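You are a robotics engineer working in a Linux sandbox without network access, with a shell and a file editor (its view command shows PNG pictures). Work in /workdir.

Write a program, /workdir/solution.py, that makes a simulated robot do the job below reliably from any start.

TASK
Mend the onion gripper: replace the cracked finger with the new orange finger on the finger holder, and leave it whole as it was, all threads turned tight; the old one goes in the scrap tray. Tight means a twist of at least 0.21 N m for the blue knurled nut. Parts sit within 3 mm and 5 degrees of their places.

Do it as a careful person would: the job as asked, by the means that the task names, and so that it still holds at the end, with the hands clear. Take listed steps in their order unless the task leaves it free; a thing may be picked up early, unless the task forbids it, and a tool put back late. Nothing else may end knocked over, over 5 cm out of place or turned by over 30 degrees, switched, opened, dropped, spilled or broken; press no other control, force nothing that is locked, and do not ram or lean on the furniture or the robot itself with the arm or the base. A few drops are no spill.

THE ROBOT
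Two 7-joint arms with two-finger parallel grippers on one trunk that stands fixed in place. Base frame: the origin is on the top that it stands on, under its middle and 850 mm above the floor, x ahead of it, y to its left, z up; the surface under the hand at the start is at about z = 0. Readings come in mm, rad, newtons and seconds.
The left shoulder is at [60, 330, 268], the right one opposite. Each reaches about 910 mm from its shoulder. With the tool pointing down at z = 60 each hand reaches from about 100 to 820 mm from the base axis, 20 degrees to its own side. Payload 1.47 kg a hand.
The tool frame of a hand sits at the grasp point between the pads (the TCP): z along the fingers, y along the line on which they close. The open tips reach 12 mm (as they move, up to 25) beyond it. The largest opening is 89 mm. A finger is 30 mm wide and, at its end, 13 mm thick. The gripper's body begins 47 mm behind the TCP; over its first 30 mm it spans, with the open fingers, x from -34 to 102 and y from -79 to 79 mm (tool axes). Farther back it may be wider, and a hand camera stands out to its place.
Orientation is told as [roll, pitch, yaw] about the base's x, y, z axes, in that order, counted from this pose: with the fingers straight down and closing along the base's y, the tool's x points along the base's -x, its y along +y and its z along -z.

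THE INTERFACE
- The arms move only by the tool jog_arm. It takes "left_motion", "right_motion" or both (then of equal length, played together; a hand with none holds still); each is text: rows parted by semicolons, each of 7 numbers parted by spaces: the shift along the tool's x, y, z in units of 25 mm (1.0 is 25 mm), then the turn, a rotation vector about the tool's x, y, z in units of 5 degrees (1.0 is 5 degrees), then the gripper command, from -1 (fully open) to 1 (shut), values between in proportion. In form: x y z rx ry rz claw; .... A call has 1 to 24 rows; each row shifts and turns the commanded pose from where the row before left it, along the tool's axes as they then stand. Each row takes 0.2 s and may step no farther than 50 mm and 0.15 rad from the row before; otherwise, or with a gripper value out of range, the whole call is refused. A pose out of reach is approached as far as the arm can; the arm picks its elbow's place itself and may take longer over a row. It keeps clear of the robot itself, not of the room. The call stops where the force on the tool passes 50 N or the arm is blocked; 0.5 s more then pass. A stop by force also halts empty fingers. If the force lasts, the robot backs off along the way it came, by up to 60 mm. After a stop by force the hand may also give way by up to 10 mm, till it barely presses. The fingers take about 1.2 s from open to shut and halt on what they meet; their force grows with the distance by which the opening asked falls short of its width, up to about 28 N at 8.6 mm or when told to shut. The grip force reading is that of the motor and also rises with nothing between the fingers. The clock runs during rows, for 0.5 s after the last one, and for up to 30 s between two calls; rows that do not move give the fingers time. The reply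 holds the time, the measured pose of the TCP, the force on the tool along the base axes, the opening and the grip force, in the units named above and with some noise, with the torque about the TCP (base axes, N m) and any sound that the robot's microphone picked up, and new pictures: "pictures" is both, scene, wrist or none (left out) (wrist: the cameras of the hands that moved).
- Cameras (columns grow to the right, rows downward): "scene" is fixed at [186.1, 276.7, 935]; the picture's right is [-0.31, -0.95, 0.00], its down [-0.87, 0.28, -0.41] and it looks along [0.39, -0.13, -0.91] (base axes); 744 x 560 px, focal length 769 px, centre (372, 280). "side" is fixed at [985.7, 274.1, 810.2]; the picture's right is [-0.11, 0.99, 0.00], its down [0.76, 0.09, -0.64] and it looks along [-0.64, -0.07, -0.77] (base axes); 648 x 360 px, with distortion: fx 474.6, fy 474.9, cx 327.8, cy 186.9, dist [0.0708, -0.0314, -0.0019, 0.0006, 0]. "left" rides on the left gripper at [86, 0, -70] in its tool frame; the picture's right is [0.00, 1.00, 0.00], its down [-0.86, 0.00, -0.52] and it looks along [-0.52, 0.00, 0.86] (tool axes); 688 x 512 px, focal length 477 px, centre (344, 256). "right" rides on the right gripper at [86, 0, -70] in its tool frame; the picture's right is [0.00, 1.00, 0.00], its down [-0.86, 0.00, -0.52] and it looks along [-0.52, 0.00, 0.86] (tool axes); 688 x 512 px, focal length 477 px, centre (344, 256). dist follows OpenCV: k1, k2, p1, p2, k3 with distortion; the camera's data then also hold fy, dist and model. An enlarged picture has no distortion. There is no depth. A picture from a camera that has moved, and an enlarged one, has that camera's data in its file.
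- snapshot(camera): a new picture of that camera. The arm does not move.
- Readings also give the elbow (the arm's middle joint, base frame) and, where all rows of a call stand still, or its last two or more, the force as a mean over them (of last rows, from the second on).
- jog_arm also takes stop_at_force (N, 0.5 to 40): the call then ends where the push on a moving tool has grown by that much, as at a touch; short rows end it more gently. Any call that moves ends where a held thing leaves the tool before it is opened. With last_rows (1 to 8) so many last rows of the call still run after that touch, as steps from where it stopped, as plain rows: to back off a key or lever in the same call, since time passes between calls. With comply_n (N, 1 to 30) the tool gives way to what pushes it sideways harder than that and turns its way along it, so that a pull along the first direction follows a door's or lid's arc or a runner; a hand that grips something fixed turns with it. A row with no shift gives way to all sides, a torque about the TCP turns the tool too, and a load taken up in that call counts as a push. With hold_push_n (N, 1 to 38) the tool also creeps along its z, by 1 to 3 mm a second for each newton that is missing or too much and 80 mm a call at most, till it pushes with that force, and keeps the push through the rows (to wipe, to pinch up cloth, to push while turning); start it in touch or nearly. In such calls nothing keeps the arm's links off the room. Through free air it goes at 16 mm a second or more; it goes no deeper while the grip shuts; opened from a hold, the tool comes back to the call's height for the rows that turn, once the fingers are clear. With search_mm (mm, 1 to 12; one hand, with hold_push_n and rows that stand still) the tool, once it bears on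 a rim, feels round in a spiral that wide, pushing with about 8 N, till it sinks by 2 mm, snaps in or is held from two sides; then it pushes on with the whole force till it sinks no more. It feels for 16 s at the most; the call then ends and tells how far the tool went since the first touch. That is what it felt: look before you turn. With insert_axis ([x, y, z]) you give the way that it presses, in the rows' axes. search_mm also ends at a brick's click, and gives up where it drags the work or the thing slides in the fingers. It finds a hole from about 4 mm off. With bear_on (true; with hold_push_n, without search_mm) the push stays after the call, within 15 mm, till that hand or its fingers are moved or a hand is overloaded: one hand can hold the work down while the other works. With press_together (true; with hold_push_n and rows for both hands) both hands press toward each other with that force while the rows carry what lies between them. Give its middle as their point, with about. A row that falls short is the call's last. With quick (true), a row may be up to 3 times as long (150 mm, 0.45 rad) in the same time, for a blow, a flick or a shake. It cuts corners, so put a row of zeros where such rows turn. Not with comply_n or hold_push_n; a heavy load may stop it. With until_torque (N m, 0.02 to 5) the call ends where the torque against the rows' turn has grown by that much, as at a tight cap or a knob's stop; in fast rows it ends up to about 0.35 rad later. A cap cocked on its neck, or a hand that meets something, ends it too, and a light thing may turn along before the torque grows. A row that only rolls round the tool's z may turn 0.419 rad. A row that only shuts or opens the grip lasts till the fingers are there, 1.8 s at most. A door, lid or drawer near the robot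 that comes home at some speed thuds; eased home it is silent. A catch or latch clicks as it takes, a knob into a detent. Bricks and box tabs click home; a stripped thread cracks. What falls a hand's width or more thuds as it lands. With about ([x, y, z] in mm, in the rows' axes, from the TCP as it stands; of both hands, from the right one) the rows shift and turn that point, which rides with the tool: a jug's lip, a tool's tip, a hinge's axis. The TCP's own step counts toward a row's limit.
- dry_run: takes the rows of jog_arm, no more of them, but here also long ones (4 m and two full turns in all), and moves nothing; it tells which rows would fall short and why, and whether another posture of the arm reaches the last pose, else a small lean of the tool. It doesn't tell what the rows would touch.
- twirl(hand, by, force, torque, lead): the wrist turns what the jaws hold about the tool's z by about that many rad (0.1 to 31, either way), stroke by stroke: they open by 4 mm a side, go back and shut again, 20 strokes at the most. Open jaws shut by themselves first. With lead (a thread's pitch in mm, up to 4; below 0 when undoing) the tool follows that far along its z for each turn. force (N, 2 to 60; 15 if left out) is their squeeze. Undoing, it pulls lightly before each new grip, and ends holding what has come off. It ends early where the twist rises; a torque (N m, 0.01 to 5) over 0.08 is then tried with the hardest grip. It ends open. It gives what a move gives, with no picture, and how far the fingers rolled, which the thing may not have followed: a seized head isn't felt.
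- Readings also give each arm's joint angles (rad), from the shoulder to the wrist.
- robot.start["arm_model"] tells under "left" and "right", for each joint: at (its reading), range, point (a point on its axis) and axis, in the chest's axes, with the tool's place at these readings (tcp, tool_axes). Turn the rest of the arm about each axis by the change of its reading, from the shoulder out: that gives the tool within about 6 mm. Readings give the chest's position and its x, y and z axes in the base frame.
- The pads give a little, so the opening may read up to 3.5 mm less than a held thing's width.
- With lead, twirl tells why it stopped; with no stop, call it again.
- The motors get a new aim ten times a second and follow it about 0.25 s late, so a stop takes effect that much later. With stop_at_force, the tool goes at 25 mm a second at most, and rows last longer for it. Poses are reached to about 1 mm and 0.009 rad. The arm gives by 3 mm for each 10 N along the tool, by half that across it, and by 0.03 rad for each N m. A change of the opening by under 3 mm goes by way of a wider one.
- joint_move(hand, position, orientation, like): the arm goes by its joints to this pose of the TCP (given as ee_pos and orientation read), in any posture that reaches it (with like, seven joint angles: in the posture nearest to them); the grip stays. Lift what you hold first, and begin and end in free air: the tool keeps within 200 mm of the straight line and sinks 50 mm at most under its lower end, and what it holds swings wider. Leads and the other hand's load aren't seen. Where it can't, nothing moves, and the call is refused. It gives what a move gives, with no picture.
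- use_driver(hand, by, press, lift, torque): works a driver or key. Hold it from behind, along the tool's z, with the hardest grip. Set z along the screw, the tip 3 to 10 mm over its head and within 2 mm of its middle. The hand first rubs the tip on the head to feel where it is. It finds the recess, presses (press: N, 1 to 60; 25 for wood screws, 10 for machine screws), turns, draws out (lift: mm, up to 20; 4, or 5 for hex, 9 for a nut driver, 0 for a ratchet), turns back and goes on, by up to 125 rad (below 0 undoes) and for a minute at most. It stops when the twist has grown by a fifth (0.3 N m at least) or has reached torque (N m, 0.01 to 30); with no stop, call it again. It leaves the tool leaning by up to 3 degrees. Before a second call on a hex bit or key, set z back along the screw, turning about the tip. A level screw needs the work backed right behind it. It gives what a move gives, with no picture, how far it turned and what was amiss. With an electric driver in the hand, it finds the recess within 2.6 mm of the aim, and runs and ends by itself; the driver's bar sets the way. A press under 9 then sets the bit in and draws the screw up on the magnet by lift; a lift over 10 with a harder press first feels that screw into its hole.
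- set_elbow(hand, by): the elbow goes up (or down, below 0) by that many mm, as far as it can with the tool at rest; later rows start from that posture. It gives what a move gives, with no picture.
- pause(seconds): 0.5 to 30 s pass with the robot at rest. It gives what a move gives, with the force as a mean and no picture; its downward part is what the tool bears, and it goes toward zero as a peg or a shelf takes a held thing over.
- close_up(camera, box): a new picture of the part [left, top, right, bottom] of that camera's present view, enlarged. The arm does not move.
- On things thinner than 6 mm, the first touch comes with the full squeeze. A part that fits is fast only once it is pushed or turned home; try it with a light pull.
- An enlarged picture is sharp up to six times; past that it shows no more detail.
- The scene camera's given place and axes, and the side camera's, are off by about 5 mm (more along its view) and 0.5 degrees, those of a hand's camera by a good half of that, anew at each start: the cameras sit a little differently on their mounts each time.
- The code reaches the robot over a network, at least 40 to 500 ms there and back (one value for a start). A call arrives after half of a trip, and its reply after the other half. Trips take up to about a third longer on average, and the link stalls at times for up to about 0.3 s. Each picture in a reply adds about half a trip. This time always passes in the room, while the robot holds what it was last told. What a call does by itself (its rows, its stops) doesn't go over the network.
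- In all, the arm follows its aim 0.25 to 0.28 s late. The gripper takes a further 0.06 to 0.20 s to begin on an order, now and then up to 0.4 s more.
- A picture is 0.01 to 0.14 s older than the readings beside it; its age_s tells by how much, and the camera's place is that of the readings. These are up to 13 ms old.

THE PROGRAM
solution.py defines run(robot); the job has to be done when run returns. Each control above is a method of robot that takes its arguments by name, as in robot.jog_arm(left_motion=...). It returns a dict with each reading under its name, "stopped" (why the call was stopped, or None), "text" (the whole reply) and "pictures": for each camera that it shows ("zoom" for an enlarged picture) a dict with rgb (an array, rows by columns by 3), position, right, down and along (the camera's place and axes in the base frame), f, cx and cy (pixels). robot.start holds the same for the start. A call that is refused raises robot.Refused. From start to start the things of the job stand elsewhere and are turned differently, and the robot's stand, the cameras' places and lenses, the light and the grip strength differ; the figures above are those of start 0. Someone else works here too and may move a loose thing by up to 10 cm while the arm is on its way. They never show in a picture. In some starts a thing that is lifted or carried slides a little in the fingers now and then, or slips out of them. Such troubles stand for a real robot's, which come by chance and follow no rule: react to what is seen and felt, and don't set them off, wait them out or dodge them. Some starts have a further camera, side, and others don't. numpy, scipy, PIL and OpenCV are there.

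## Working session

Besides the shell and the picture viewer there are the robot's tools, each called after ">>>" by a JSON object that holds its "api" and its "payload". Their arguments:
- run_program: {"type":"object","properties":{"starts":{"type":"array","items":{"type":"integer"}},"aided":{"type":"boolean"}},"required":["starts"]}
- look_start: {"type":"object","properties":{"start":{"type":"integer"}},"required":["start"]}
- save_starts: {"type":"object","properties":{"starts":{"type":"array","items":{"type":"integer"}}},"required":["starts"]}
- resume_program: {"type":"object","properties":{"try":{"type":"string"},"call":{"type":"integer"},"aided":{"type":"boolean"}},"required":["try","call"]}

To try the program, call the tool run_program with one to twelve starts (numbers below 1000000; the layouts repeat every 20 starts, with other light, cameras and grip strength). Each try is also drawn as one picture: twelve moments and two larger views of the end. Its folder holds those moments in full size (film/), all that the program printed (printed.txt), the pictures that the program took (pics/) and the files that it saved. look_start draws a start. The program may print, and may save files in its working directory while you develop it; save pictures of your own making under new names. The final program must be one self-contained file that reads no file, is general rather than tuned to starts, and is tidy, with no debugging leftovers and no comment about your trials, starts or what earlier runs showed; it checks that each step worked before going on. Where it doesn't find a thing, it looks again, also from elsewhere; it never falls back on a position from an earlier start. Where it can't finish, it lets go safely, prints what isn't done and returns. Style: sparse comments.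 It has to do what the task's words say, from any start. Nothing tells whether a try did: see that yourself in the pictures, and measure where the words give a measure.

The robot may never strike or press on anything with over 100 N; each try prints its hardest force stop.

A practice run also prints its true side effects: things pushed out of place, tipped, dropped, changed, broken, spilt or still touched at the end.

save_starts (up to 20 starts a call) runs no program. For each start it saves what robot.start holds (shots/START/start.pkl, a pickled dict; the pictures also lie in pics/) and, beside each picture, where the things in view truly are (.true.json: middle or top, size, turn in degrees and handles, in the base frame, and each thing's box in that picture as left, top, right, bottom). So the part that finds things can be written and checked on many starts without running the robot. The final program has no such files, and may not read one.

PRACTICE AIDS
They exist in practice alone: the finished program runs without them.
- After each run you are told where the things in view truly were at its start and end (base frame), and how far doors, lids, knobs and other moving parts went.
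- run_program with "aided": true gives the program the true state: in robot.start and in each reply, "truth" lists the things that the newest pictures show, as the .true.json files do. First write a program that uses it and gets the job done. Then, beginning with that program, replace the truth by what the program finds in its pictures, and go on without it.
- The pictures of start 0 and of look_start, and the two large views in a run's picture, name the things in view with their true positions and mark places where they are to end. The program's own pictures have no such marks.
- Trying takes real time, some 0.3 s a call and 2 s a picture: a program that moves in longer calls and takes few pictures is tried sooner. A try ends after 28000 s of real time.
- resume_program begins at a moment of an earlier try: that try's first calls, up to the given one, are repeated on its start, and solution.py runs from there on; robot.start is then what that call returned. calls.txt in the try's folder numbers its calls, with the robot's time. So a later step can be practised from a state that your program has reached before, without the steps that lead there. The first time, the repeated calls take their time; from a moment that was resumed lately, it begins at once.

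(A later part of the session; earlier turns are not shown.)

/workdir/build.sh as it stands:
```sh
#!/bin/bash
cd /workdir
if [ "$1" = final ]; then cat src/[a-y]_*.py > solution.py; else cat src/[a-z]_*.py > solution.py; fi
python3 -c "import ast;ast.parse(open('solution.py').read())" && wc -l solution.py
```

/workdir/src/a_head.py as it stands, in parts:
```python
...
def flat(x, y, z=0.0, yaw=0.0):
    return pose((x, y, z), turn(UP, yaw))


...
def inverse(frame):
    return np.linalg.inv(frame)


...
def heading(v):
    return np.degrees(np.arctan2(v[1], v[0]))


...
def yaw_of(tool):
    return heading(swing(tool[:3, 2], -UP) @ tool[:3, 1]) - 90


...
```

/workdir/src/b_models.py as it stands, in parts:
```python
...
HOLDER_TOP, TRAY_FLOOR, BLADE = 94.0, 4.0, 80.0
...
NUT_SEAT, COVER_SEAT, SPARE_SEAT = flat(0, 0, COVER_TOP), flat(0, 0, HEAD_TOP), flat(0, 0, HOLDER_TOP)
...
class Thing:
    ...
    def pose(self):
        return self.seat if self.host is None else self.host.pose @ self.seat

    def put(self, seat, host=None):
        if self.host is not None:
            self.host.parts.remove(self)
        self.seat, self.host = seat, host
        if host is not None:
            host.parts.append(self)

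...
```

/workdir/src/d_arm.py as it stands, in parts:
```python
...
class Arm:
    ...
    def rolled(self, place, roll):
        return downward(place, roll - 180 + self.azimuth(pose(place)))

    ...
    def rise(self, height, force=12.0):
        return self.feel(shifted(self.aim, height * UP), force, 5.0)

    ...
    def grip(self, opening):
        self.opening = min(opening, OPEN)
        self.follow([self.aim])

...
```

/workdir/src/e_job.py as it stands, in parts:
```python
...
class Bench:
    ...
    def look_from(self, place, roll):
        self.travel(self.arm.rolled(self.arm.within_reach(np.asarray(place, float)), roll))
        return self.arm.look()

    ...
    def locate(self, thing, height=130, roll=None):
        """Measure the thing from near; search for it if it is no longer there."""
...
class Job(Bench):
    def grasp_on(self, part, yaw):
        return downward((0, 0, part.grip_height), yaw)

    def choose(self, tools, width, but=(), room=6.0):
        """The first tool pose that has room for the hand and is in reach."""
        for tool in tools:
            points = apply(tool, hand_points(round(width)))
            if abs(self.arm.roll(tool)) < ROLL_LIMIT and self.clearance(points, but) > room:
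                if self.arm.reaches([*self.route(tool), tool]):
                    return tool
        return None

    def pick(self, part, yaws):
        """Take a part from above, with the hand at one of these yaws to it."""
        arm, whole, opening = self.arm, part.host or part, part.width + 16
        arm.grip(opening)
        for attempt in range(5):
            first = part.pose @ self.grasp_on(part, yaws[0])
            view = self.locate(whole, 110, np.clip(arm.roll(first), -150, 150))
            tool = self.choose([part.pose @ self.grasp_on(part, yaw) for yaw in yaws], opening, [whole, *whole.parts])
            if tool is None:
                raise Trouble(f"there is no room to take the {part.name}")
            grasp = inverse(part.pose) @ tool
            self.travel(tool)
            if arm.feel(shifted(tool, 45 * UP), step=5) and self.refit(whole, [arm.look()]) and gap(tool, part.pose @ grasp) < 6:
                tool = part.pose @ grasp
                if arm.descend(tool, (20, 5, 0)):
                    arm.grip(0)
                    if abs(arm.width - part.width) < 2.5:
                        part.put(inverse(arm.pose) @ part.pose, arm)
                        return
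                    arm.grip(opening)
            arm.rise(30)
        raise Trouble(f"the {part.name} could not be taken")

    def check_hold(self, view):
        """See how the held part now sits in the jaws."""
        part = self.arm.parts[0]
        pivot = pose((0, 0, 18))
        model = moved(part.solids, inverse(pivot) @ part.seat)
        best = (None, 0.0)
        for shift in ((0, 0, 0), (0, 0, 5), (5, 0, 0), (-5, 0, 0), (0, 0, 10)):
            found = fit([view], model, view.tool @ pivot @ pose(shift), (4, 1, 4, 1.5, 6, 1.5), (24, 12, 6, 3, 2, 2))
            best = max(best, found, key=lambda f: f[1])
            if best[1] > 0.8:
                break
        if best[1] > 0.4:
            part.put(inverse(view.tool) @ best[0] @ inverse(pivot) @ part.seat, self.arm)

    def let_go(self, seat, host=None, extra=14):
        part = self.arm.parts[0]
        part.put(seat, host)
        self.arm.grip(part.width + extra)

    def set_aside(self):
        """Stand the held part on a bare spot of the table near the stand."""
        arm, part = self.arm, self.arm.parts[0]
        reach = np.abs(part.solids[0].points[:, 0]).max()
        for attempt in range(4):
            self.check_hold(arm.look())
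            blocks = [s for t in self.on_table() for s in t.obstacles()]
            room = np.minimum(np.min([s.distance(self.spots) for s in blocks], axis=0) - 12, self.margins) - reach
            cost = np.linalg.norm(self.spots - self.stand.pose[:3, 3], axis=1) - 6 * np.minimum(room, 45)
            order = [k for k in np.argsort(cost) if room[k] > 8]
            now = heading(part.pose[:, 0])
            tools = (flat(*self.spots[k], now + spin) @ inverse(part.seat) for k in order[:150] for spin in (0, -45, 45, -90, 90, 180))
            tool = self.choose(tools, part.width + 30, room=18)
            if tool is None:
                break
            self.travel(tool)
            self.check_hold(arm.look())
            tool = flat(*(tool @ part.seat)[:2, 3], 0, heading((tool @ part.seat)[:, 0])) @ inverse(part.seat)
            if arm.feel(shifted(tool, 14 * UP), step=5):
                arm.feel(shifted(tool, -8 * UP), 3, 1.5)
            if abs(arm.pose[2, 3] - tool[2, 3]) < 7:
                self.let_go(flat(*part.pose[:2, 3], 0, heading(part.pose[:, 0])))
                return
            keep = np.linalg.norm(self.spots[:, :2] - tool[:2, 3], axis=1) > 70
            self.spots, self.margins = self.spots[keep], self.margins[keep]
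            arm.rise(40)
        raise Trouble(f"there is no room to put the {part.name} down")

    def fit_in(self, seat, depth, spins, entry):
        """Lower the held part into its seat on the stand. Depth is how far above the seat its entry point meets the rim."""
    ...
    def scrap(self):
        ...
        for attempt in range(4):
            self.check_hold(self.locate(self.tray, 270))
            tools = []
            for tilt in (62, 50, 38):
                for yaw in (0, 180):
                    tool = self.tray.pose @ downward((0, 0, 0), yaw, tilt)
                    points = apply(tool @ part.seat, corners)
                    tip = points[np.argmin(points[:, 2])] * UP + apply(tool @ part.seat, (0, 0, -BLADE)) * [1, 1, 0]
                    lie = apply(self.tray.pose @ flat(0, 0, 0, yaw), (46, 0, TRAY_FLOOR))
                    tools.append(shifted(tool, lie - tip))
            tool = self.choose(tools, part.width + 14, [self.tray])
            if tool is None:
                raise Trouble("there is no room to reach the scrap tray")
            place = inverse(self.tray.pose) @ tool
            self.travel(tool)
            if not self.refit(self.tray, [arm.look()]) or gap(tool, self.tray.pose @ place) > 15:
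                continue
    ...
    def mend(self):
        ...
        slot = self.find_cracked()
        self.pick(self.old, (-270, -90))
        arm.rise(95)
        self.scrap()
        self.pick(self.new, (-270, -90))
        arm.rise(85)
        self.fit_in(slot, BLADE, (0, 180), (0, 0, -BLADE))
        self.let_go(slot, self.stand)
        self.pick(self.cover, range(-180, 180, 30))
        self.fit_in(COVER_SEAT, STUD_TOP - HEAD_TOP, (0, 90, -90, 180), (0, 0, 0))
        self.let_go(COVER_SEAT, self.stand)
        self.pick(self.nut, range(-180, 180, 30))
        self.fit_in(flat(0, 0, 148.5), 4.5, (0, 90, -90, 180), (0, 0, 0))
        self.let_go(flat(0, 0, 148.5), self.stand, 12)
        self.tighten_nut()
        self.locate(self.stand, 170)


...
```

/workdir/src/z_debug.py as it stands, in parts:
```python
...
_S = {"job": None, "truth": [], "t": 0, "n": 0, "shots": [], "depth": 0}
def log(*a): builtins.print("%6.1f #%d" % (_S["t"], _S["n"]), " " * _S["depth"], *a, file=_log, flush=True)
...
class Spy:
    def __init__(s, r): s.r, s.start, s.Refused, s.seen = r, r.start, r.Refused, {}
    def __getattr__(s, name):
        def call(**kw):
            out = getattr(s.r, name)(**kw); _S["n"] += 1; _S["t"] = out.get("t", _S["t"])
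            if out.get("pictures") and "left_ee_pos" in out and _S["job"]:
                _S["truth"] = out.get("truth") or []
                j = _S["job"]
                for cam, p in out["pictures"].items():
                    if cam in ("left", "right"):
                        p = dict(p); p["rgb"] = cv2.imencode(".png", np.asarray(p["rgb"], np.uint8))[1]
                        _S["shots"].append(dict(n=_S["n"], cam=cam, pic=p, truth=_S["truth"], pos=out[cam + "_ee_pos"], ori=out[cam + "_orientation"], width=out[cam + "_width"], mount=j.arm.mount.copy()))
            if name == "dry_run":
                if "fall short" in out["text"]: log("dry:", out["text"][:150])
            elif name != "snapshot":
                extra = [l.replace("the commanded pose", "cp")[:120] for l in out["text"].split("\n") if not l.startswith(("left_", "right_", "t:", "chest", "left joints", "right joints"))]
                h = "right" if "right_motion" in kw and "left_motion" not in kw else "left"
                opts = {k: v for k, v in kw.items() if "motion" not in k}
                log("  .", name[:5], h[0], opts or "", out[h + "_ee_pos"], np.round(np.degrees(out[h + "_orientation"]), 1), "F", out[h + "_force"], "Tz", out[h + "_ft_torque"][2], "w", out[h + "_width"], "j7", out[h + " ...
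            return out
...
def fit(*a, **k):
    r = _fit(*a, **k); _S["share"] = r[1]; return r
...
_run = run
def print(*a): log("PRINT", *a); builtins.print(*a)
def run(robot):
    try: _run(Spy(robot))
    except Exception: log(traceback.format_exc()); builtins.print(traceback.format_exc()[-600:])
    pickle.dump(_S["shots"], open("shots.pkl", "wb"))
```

```bash
cd /workdir && ls -la runs/011_start0/ | head; L=runs/011_start0/log.txt; sed -e 's/stopped in row \([0-9]*\) (left hand): the force on the tool changed by as much as was asked.*/TOUCH\1/' -e "s/{'stop_at_force': \([0-9.]*\)}/f\1/" $L | awk '{n=substr($2,2)+0} (n>=26&&n<=34)||(n>=87&&n<=102)||(n>=141&&n<=147)||(n>=165&&n<=173)||(n>=192&&n<=225)' | cut -c1-170 | grep "  \. \|dry"
```

```text
total 1440
drwxr-xr-x  4 agent agent    4096 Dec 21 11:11 .
drwxr-xr-x 23 agent agent    4096 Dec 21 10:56 ..
-rw-r--r--  1 agent agent    5956 Jan  1  1970 calls.txt
drwxr-xr-x  2 agent agent    4096 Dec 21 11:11 film
-rw-r--r--  1 agent agent 1350554 Jan  1  1970 film.png
-rw-r--r--  1 agent agent   37283 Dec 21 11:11 log.txt
drwxr-xr-x  2 agent agent    4096 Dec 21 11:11 pics
-rw-r--r--  1 agent agent       0 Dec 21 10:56 printed.txt
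-rw-r--r--  1 agent agent       5 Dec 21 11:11 shots.pkl
  56.6 #26     . jog_a l  [541.5, 382.5, 172.1] [ 0.1 -0.1 28.9] F [-1.1, -0.4, 0.1] Tz -0.02 w 42.6 j7 -2.709 
  58.2 #28     . jog_a l f4.0 [541.8, 382.6, 168.7] [ 0.1 -0.1 29. ] F [-0.2, 0.1, -1.2] Tz -0.04 w 42.6 j7 -2.707 
  59.1 #29     . jog_a l f4.0 [542.7, 382.1, 169.1] [ 0.1 -0.1 28.9] F [0.9, 0.3, 0.4] Tz 0.02 w 42.6 j7 -2.705 
  60.7 #30     . jog_a l  [542.8, 381.9, 169.1] [ 0.1 -0.1 28.9] F [0.9, -0.7, 0.5] Tz -0.01 w 29.3 j7 -2.705 
  62.2 #31     . jog_a l  [542.8, 381.9, 169.1] [ 0.1 -0.1 40.8] F [0.5, 0.6, 0.4] Tz -0.07 w 29.3 j7 -2.499 
  65.6 #32     . jog_a l  [542.7, 381.8, 170.4] [  0.2  -0.1 -20.6] F [1.6, -1.8, -3.7] Tz 0.02 w 29.3 j7 2.677 
  67.3 #33     . jog_a l  [542.4, 382.5, 171.0] [  0.2  -0.1 -20.7] F [-0.2, -0.3, -0.8] Tz 0.01 w 42.4 j7 2.674 
  70.9 #34     . jog_a l  [542.6, 381.9, 170.8] [ 0.  -0.2 30.8] F [0.2, -1.1, 0.8] Tz -0.04 w 42.4 j7 -2.686 
 162.4 #88     . jog_a l f4.0 [542.4, 382.7, 176.6] [-0.2 -0.1 32.2] F [-0.2, 0.4, -0.4] Tz 0.02 w 41.8 j7 -2.683 
 163.3 #89     . jog_a l f4.0 [541.9, 382.7, 175.5] [-0.1 -0.1 32.2] F [-0.3, 0.2, -0.4] Tz 0.03 w 41.8 j7 -2.683 
 164.7 #90     . jog_a l  [542.5, 381.9, 175.6] [-0.2 -0.1 32.1] F [2.7, -2.8, 0.1] Tz -0.03 w 29.8 j7 -2.683 
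 168.3 #91     . jog_a l  [542.1, 382.0, 177.0] [  0.1  -0.2 -19. ] F [-0.1, -0.1, -0.2] Tz 0.0 w 29.8 j7 2.686 
 170.2 #92     . jog_a l f4 [542.0, 382.7, 184.9] [  0.2  -0.3 -19.2] F [-0.9, -0.9, -0.2] Tz -0.04 w 29.8 j7 2.683 
 171.9 #93     . jog_a l f12.0 [541.8, 381.7, 203.9] [  0.2  -0.3 -19.3] F [-0.7, 0.1, 0.0] Tz -0.02 w 29.8 j7 2.688 
 178.5 #96     . jog_a l  [595.0, 297.4, 203.6] [  0.1  -0.3 159.9] F [-0.1, 1.1, -0.8] Tz 0.0 w 29.8 j7 -0.274 
 182.7 #97     . jog_a l  [633.3, 235.0, 203.9] [ 0.2 -0.5 25.7] F [0.0, -1.0, 0.0] Tz 0.01 w 29.8 j7 -2.409 
 188.8 #99     . jog_a l f4.0 [632.9, 234.8, 85.5] [ 0.2  0.1 25.9] F [-0.6, 0.4, 0.1] Tz -0.05 w 29.8 j7 -2.363 
 191.4 #100     . jog_a l f4.0 [632.9, 235.3, 42.1] [ 0.2  0.1 25.9] F [-0.2, -0.5, -1.1] Tz -0.02 w 29.8 j7 -2.342 
 194.8 #101     . jog_a l f3 [632.8, 235.5, 27.2] [ 0.2  0.1 25.9] F [-1.3, 0.2, 0.7] Tz 0.0 w 29.8 j7 -2.334 ["TOUCH13
 196.2 #102     . jog_a l  [632.9, 235.5, 27.1] [ 0.2  0.1 25.9] F [0.7, 0.3, -0.5] Tz -0.02 w 43.0 j7 -2.334 
 270.3 #141     . jog_a l  [644.9, 202.1, 284.5] [-0.5 61.9 68.3] F [0.2, 0.4, 0.6] Tz -0.01 w 27.4 j7 -1.958 
 276.4 #143     . jog_a l f4.0 [646.1, 202.9, 165.1] [-0.2 61.9 68.6] F [0.6, -0.3, -1.2] Tz 0.0 w 27.4 j7 -2.133 
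 281.0 #144     . jog_a l f4.0 [645.7, 203.0, 71.1] [-0.2 61.9 68.6] F [-0.3, 0.4, 0.5] Tz 0.01 w 27.4 j7 -2.232 
 282.7 #145     . jog_a l f2.5 [645.8, 202.4, 68.4] [-0.4 62.2 68.4] F [0.0, -0.8, 0.8] Tz 0.02 w 27.4 j7 -2.236 ["TOUCH5
 284.1 #146     . jog_a l  [645.7, 203.4, 68.3] [-0.3 62.2 68.5] F [0.1, -0.5, -0.1] Tz -0.02 w 47.9 j7 -2.236 
 286.2 #147     . jog_a l f12.0 [646.0, 203.5, 97.8] [-0.4 62.2 68.4] F [0.0, 0.8, -0.3] Tz -0.04 w 47.9 j7 -2.206 
 317.1 #165     . jog_a l f4.0 [553.7, 417.3, 229.3] [  -1.4   -5.1 -110.4] F [-0.2, 0.2, -0.8] Tz 0.01 w 27.9 j7 1.049 
 319.7 #167     . jog_a l f4.0 [552.4, 415.4, 224.3] [   0.     0.2 -109.1] F [0.3, 0.1, -0.5] Tz 0.01 w 27.9 j7 1.114 
 320.7 #168     . jog_a l f4.0 [553.8, 415.2, 220.4] [   0.     0.1 -109.1] F [-0.3, 0.5, 0.0] Tz -0.02 w 27.9 j7 1.117 
 321.7 #169     . jog_a l f4.0 [554.0, 415.4, 217.7] [  -0.1    0.1 -109.1] F [0.3, -0.1, 0.1] Tz -0.01 w 27.9 j7 1.119 
 323.8 #170     . jog_a l f3 [554.1, 415.3, 208.3] [  -0.1    0.1 -109.1] F [1.1, 0.8, -0.6] Tz 0.05 w 27.9 j7 1.122 
 329.4 #171     . jog_a l f6 [554.5, 414.5, 135.7] [  -0.1    0.  -109.2] F [-2.2, -2.8, 0.9] Tz 0.01 w 27.9 j7 1.182 
 330.8 #172     . jog_a l f6 [554.2, 414.5, 134.6] [   0.     0.1 -109.1] F [-0.6, -0.9, 0.4] Tz 0.03 w 27.9 j7 1.185 ["TOUCH2
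 332.2 #173    . jog_a l  [554.3, 414.8, 134.6] [   0.     0.1 -109.1] F [0.7, 0.2, 0.4] Tz 0.04 w 42.1 j7 1.183 
 363.7 #193     . jog_a l f4.0 [541.3, 383.3, 196.0] [   0.1    0.  -109.1] F [-0.3, 0.4, -1.1] Tz -0.01 w 36.2 j7 1.166 
 364.9 #194     . jog_a l f4.0 [542.9, 382.8, 191.1] [   0.1    0.  -109.1] F [-0.4, -0.7, -0.4] Tz 0.0 w 36.2 j7 1.171 
 365.9 #195     . jog_a l f4.0 [542.7, 381.7, 187.1] [   0.1    0.  -109.1] F [0.3, -0.4, -1.5] Tz 0.01 w 36.2 j7 1.189 
 368.1 #196     . jog_a l f3 [542.7, 382.5, 177.2] [   0.1    0.  -109. ] F [0.5, -0.6, -0.3] Tz 0.01 w 36.2 j7 1.196 
 369.7 #197     . jog_a l f6 [542.9, 382.5, 172.2] [   0.1    0.  -109. ] F [0.3, -0.9, 0.6] Tz 0.01 w 36.2 j7 1.201 ["TOUCH4
 371.1 #198     . jog_a l f6 [542.9, 382.5, 172.2] [   0.1    0.  -109. ] F [-0.3, -1.1, 0.3] Tz 0.02 w 36.2 j7 1.199 ["TOUCH3
 376.2 #199     . jog_a l {'hold_push_n': 5, 'search_mm': 3} [542.5, 381.5, 155.0] [  -0.1    0.3 -109.1] F [0.3, 0.9, 0.2] Tz 0.02 w 36.2 j7 1.222 ['the left tool went s
 377.5 #200    . jog_a l  [542.5, 381.5, 154.9] [  -0.1    0.3 -109.2] F [-0.5, 0.4, 0.9] Tz 0.0 w 50.1 j7 1.222 
 378.7 #201     . jog_a l  [542.5, 381.6, 154.9] [  -0.1    0.3 -109.2] F [-0.2, -0.9, -0.5] Tz 0.01 w 45.2 j7 1.222 
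 381.1 #202      . jog_a l  [633.6, 236.3, 200.6] [  0.1   0.  -64.1] F [-0.6, -0.4, -0.5] Tz -0.01 w 45.2 j7 2.339 
 387.4 #205     . jog_a l  [633.2, 236.3, 201.3] [ -0.1   0.  112.1] F [0.1, -0.2, 0.6] Tz 0.02 w 45.2 j7 -0.644 
 390.4 #206     . jog_a l  [633.3, 236.8, 201.0] [-0.2  0.  24.5] F [0.2, 0.2, 0.5] Tz 0.0 w 45.2 j7 -2.061 
 396.0 #207     . jog_a l f4.0 [633.1, 237.0, 83.7] [-0.1  0.  24.7] F [0.2, -0.1, 0.1] Tz 0.01 w 45.2 j7 -1.979 
 397.2 #208     . jog_a l f4.0 [632.7, 235.9, 73.2] [-0.2  0.1 24.6] F [-0.5, -0.1, -0.9] Tz -0.03 w 45.2 j7 -1.974 
 399.8 #210     . jog_a l f4.0 [633.0, 237.5, 48.6] [-0.1  0.1 24.2] F [0.2, 0.8, -0.7] Tz 0.0 w 45.2 j7 -1.972 
 401.4 #211     . jog_a l f4.0 [633.5, 236.2, 40.8] [-0.1  0.1 24.2] F [-0.4, -0.1, 0.3] Tz -0.01 w 45.2 j7 -1.969 ["TOUCH4
 403.7 #212     . jog_a l f12.0 [632.7, 236.9, 71.7] [-0.1  0.  24.2] F [-0.5, -0.2, -0.1] Tz 0.03 w 45.2 j7 -1.986 
 409.3 #213      . jog_a l  [633.4, 237.0, 201.7] [   0.2   -0.3 -176.9] F [1.0, 0.0, -0.1] Tz 0.0 w 45.2 j7 0.483 
 412.9 #214      . jog_a l  [632.8, 236.8, 202.2] [ -0.3  -0.1 -65.8] F [0.1, -0.2, 0.0] Tz -0.02 w 45.2 j7 2.3 
 419.3 #217     . jog_a l  [633.2, 236.5, 201.8] [  0.    0.  110.9] F [0.7, -0.4, -0.1] Tz -0.04 w 45.2 j7 -0.674 
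 422.3 #218     . jog_a l  [633.3, 236.3, 202.6] [-0.3  0.  23. ] F [0.0, 0.4, 0.2] Tz -0.02 w 45.2 j7 -2.087 
 427.9 #219     . jog_a l f4.0 [632.5, 235.4, 84.4] [-0.2  0.  23.2] F [0.1, 0.0, -0.3] Tz -0.02 w 45.2 j7 -2.011 
 429.1 #220     . jog_a l f4.0 [632.4, 236.1, 74.1] [-0.1  0.  23.2] F [0.0, -0.5, 0.1] Tz 0.01 w 45.2 j7 -2.007 
 431.8 #222     . jog_a l f4.0 [633.0, 236.2, 49.7] [-0.2  0.  23.2] F [0.6, -0.3, -0.9] Tz 0.01 w 45.2 j7 -1.995 
 433.6 #223     . jog_a l f4.0 [633.1, 236.5, 32.8] [-0.2  0.  23.2] F [0.5, -0.5, 0.1] Tz -0.02 w 45.2 j7 -1.981 
 434.7 #224     . jog_a l f4.0 [632.9, 235.3, 28.0] [-0.2  0.  23.2] F [0.3, 0.5, -0.4] Tz 0.01 w 45.2 j7 -1.976 
 436.3 #225     . jog_a l  [632.7, 235.2, 27.8] [-0.2  0.  23.2] F [0.3, 0.2, 0.4] Tz 0.0 w 29.0 j7 -1.976 
```

```bash
cd /workdir && L=runs/011_start0/log.txt; sed -e 's/stopped in row \([0-9]*\) (left hand): the force on the tool changed by as much as was asked.*/TOUCH\1/' -e "s/{'stop_at_force': \([0-9.]*\)}/f\1/" $L | awk '{n=substr($2,2)+0} (n>=233&&n<=253)||(n>=289)' | cut -c1-300 | grep "  \. \|dry"; grep "twirl\|until" runs/011_start1/log.txt | tail -3 | cut -c1-400; ls runs/011_start0/pics | grep left.png | tr '\n' ' '
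```

```text
 454.0 #234     . jog_a l f4.0 [541.3, 383.8, 195.4] [  0.    0.3 -19. ] F [0.3, -0.3, -0.6] Tz -0.03 w 29.0 j7 2.772 
 455.3 #235     . jog_a l f4.0 [540.3, 382.5, 189.1] [  0.    0.3 -19. ] F [-0.2, -0.9, -1.1] Tz 0.01 w 29.0 j7 2.777 
 456.2 #236     . jog_a l f4.0 [541.5, 382.6, 185.8] [  0.    0.2 -19. ] F [-0.4, 0.0, 0.3] Tz 0.0 w 29.0 j7 2.782 
 458.6 #237     . jog_a l f3 [542.0, 382.7, 176.3] [ -0.2   0.  -19.1] F [2.2, -0.6, -2.0] Tz -0.04 w 29.0 j7 2.786 ["TOUCH7
 459.9 #238    . jog_a l  [541.6, 383.0, 177.0] [  0.   0. -19.] F [-0.8, -0.5, 0.5] Tz -0.01 w 41.3 j7 2.787 
 460.9 #239     . jog_a l  [541.5, 382.9, 176.9] [  0.    0.1 -19.1] F [-0.4, 0.3, -1.2] Tz -0.01 w 41.3 j7 2.787 
 461.9 #240     . jog_a l  [541.5, 383.0, 176.9] [  0.    0.1 -23.8] F [-0.9, 0.4, 0.0] Tz -0.01 w 41.3 j7 2.705 
 463.6 #242     . jog_a l f4.0 [542.0, 383.9, 170.3] [  0.    0.1 -23.8] F [-0.2, -1.0, 1.2] Tz -0.01 w 41.3 j7 2.712 
 464.6 #243     . jog_a l f4.0 [542.6, 382.6, 170.6] [  0.    0.1 -23.8] F [0.6, 0.3, -0.2] Tz -0.02 w 41.3 j7 2.716 
 466.0 #244     . jog_a l  [542.6, 382.4, 170.7] [ -0.1   0.1 -23.8] F [-0.9, -1.1, -0.1] Tz -0.01 w 29.1 j7 2.716 
 469.9 #245     . jog_a l {'until_torque': 0.16, 'hold_push_n': 3} [542.5, 382.9, 169.6] [-0.3  0.  26.1] F [-2.4, -1.6, 3.1] Tz 0.0 w 29.1 j7 -2.499 
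 471.2 #246     . jog_a l  [542.4, 383.2, 168.3] [-0.3  0.  26.6] F [0.0, 0.5, 0.3] Tz 0.0 w 42.1 j7 -2.491 
 474.7 #247     . jog_a l  [542.5, 382.8, 168.5] [ -0.1   0.  -35.9] F [-0.1, -0.8, -0.7] Tz 0.01 w 42.1 j7 2.471 
 476.2 #249     . jog_a l f4.0 [542.3, 382.7, 168.1] [ -0.1   0.  -35.9] F [0.4, 0.4, 0.1] Tz -0.01 w 42.1 j7 2.471 
 477.2 #250     . jog_a l f4.0 [542.1, 382.4, 168.9] [ -0.1   0.  -35.9] F [-0.2, -0.1, 0.7] Tz 0.01 w 42.1 j7 2.47 
 478.8 #251     . jog_a l  [541.9, 382.5, 169.9] [  0.3   0.1 -35.8] F [0.6, 1.2, 1.8] Tz 0.04 w 29.2 j7 2.477 
 482.6 #252     . jog_a l {'until_torque': 0.16, 'hold_push_n': 3} [541.8, 382.4, 168.8] [ 0.1  0.1 13.9] F [0.1, 0.3, 3.6] Tz 0.0 w 29.2 j7 -2.887 
 484.0 #253     . jog_a l  [540.9, 382.9, 167.4] [ 0.4  0.1 14.1] F [-0.5, -1.2, 0.2] Tz 0.01 w 42.1 j7 -2.878 
 552.1 #289     . jog_a l  [542.4, 382.2, 167.1] [  0.   -0.1 -24.5] F [-0.5, 0.5, -0.1] Tz 0.04 w 42.1 j7 2.634 
 553.7 #291     . jog_a l f4.0 [542.3, 382.0, 167.6] [  0.   -0.1 -24.6] F [0.1, -0.1, -0.1] Tz 0.0 w 42.1 j7 2.632 
 554.7 #292     . jog_a l f4.0 [541.7, 383.4, 168.8] [  0.   -0.1 -24.5] F [0.8, -0.7, -0.3] Tz 0.02 w 42.1 j7 2.628 
 556.3 #293     . jog_a l  [541.4, 382.8, 168.4] [ -0.1  -0.1 -24.6] F [-0.3, -2.4, -0.5] Tz -0.01 w 29.7 j7 2.627 
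 557.4 #294     . jog_a l {'until_torque': 0.16} [541.3, 382.9, 167.9] [  0.2   0.1 -34.3] F [0.4, -0.3, 0.2] Tz -0.04 w 28.8 j7 2.478 ['stopped in row 2 (left hand): the torque grew by the amount asked; cp is now the measured one']
 558.8 #295     . jog_a l  [541.3, 382.9, 167.9] [  0.2   0.1 -33.8] F [0.0, 0.1, 0.5] Tz -0.01 w 41.9 j7 2.487 
 560.5 #296     . jog_a l  [541.2, 382.6, 167.9] [   0.1    0.1 -116.7] F [-0.1, 1.0, -0.2] Tz 0.01 w 41.9 j7 1.042 
 562.0 #298     . jog_a l f4.0 [542.5, 382.3, 169.0] [   0.1    0.1 -116.5] F [0.3, -0.5, 0.0] Tz 0.01 w 41.9 j7 1.047 
 563.0 #299     . jog_a l f4.0 [542.5, 382.4, 168.9] [   0.1    0.1 -116.5] F [0.0, -0.2, 0.1] Tz 0.0 w 41.9 j7 1.047 
 564.6 #300     . jog_a l  [542.3, 382.5, 169.0] [   0.1    0.1 -116.5] F [-0.7, 1.0, 0.2] Tz 0.03 w 29.5 j7 1.047 
 578.2 #301     . twirl l {'hand': 'left', 'by': 3, 'force': 30, 'torque': 0.32, 'lead': 1.25} [542.2, 382.3, 168.6] [   0.1    0.1 -119.9] F [-0.1, -0.2, 0.1] Tz 0.01 w 44.4 j7 0.984 ['fingers rolled: 0.471', 'strokes: 2', 'stopped: the twist at the wrist rose to the torque asked for']
 580.0 #302     . jog_a l  [541.2, 382.2, 326.5] [   0.     0.  -119.9] F [-0.3, -0.8, -0.2] Tz 0.06 w 41.9 j7 0.946 
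 525.3 #277     . jog_a l {'until_torque': 0.16} [459.3, 314.8, 167.7] [ -0.1  -0.3 -28.4] F [0.8, 2.1, 2.5] Tz 0.01 w 30.0 j7 -2.709 
 536.1 #284     . jog_a l {'until_torque': 0.16} [458.9, 315.5, 168.8] [ -0.1   0.2 -96.8] F [0.6, 1.8, 0.3] Tz -0.22 w 28.8 j7 1.883 ['stopped in row 3 (left hand): the torque grew by the amount asked; cp is now the measured one']
 556.2 #291     . twirl l {'hand': 'left', 'by': 3, 'force': 30, 'torque': 0.32, 'lead': 1.25} [459.8, 315.5, 169.1] [  -0.4    0.  -157.2] F [0.0, 0.2, 0.3] Tz -0.02 w 45.1 j7 1.0 ['fingers rolled: 0.035', 'strokes: 2', 'stopped: the twist at the wrist rose to the torque asked for']
000_left.png 004_left.png 006_left.png 009_left.png 011_left.png 014_left.png 018_left.png 021_left.png 024_left.png 028_left.png 030_left.png 035_left.png 045_left.png 054_left.png 065_left.png 076_left.png 087_left.png 097_left.png 108_left.png 116_left.png 122_left.png 132_left.png 136_left.png 143_left.png 146_left.png 153_left.png 156_left.png 161_left.png 169_left.png 172_left.png 182_left.png 186_left.png 192_left.png 196_left.png 199_left.png 210_left.png 216_left.png 221_left.png 224_left.png 227_left.png 239_left.png 246_left.png 253_left.png 259_left.png 265_left.png 269_left.png 272_left.png 281_left.png 288_left.png 296_left.png 303_left.png 311_left.png 318_left.png 326_left.png 333_left.png 340_left.png 347_left.png 
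```

```bash
cd /workdir && python3 - <<'EOF'
s=open('src/e_job.py').read()
s=s.replace("(46, 0, TRAY_FLOOR)","(-46, 0, TRAY_FLOOR)")
a=s.index("        best = (None, 0.0)"); b=s.index("    def let_go")
s=s[:a]+'''        best = (None, 0.0)
        for shift, reaches in (((0, 0, 0), (5, 3, 2)), *[(s, (20, 10, 5, 3, 2)) for s in ((0, 0, 0), (0, 0, 5), (5, 0, 0), (-5, 0, 0), (0, 0, 10))]):
            found = fit([view], model, view.tool @ pivot @ pose(shift), (4, 1, 4, 1.5, 6, 1.5), reaches)
            best = max(best, found, key=lambda f: f[1])
            if best[1] > 0.8:
                break
        if best[1] > 0.5:
            part.put(inverse(view.tool) @ best[0] @ inverse(pivot) @ part.seat, self.arm)

'''+s[b:]
s=s.replace('''        for attempt in range(5):
            first = part.pose @ self.grasp_on(part, yaws[0])
            view = self.locate(whole, 110, np.clip(arm.roll(first), -150, 150))
            tool = self.choose([part.pose @ self.grasp_on(part, yaw) for yaw in yaws], opening, [whole, *whole.parts])
''','''        for attempt in range(5):
            grasps = [self.grasp_on(part, yaw) for yaw in yaws]
            tool = self.choose([part.pose @ g for g in grasps], opening, [whole, *whole.parts])
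            self.locate(whole, 110, None if tool is None else arm.roll(tool))
            tool = self.choose([part.pose @ g for g in grasps], opening, [whole, *whole.parts])
''')
s=s.replace('''            now = heading(part.pose[:, 0])
            tools = (flat(*self.spots[k], now + spin) @ inverse(part.seat) for k in order[:150] for spin in (0, -45, 45, -90, 90, 180))
''','''            now = heading(part.pose[:, 0]) - 0.3 * arm.roll(arm.aim)
            tools = (flat(*self.spots[k], now + spin) @ inverse(part.seat) for k in order[:150] for spin in (0, -45, 45, -90, 90, 180))
''')
s=s.replace("self.pick(self.nut, range(-180, 180, 30))","self.pick(self.nut, self.yaws_near(self.nut))").replace("self.pick(self.cover, range(-180, 180, 30))","self.pick(self.cover, (-180, *self.yaws_near(self.cover)))")
s=s.replace('''    def choose(self''','''    def yaws_near(self, part):
        now = yaw_of(self.arm.aim) - heading(part.pose[:, 0])
        return now + np.array(sorted(range(-180, 180, 30), key=abs))

    def choose(self''')
s=s.replace('''        self.fit_in(COVER_SEAT''','''        arm.rise(15)
        self.fit_in(COVER_SEAT''').replace('''        self.fit_in(flat(0, 0, 148.5)''','''        arm.rise(15)
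        self.fit_in(flat(0, 0, 148.5)''')
open('src/e_job.py','w').write(s)
s=open('src/z_debug.py').read()
s=s.replace('''            if out.get("pictures") and "left_ee_pos" in out and _S["job"]:
''','''            if "left_ee_pos" in out: s.seen = out
            if out.get("pictures") and _S["job"]:
''').replace('''pos=out[cam + "_ee_pos"], ori=out[cam + "_orientation"], width=out[cam + "_width"], mount=j.arm.mount.copy())''','''pos=s.seen[cam + "_ee_pos"], ori=s.seen[cam + "_orientation"], width=s.seen[cam + "_width"], mount=j.arm.mount.copy(), held=[(q.name, q.seat) for q in j.arm.parts])''')
s=s.replace('r.start, r.Refused, {}','r.start, r.Refused, r.start')
s=s.replace('''    pickle.dump''','''    j = _S["job"]
    if _S.get("failed"):
        try:
            for p in list(j.arm.parts): p.put(None)
            j.arm.grip(89); here = j.arm.pose[:3, 3]
            for roll in (85, -95):
                j.look_from(np.r_[here[:2], 350] + 90 * j.arm.rolled(here, roll)[:3, 0], roll)
                log("TRUTH", [(x["name"], x["centre"], x["yaw"], x.get("tilt")) for x in _S["truth"] if "centre" in x and x["name"] != "onion"])
            j.robot.snapshot(camera="scene")
        except Exception: log(traceback.format_exc())
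    pickle.dump''').replace('def print(*a): log("PRINT", *a);','def print(*a): _S["failed"] = True; log("PRINT", *a);')
open('src/z_debug.py','w').write(s)
EOF
cat > lg.sh <<'EOF'
#!/bin/bash
# lg.sh run from to [all]
sed -e 's/\["stopped in row \([0-9]*\) (left hand): the force on the tool changed by as much as was asked.*/TOUCH\1/' -e "s/{'stop_at_force': \([0-9.]*\)}/f\1/" -e 's/  */ /g' -e 's/\. jog_a l/./' /workdir/runs/$1/log.txt | awk -v a=$2 -v b=$3 '{n=substr($2,2)+0} n>=a&&n<=b' | cut -c1-${4:-190}
EOF
chmod +x lg.sh; ./build.sh
```

```text
1040 solution.py
```

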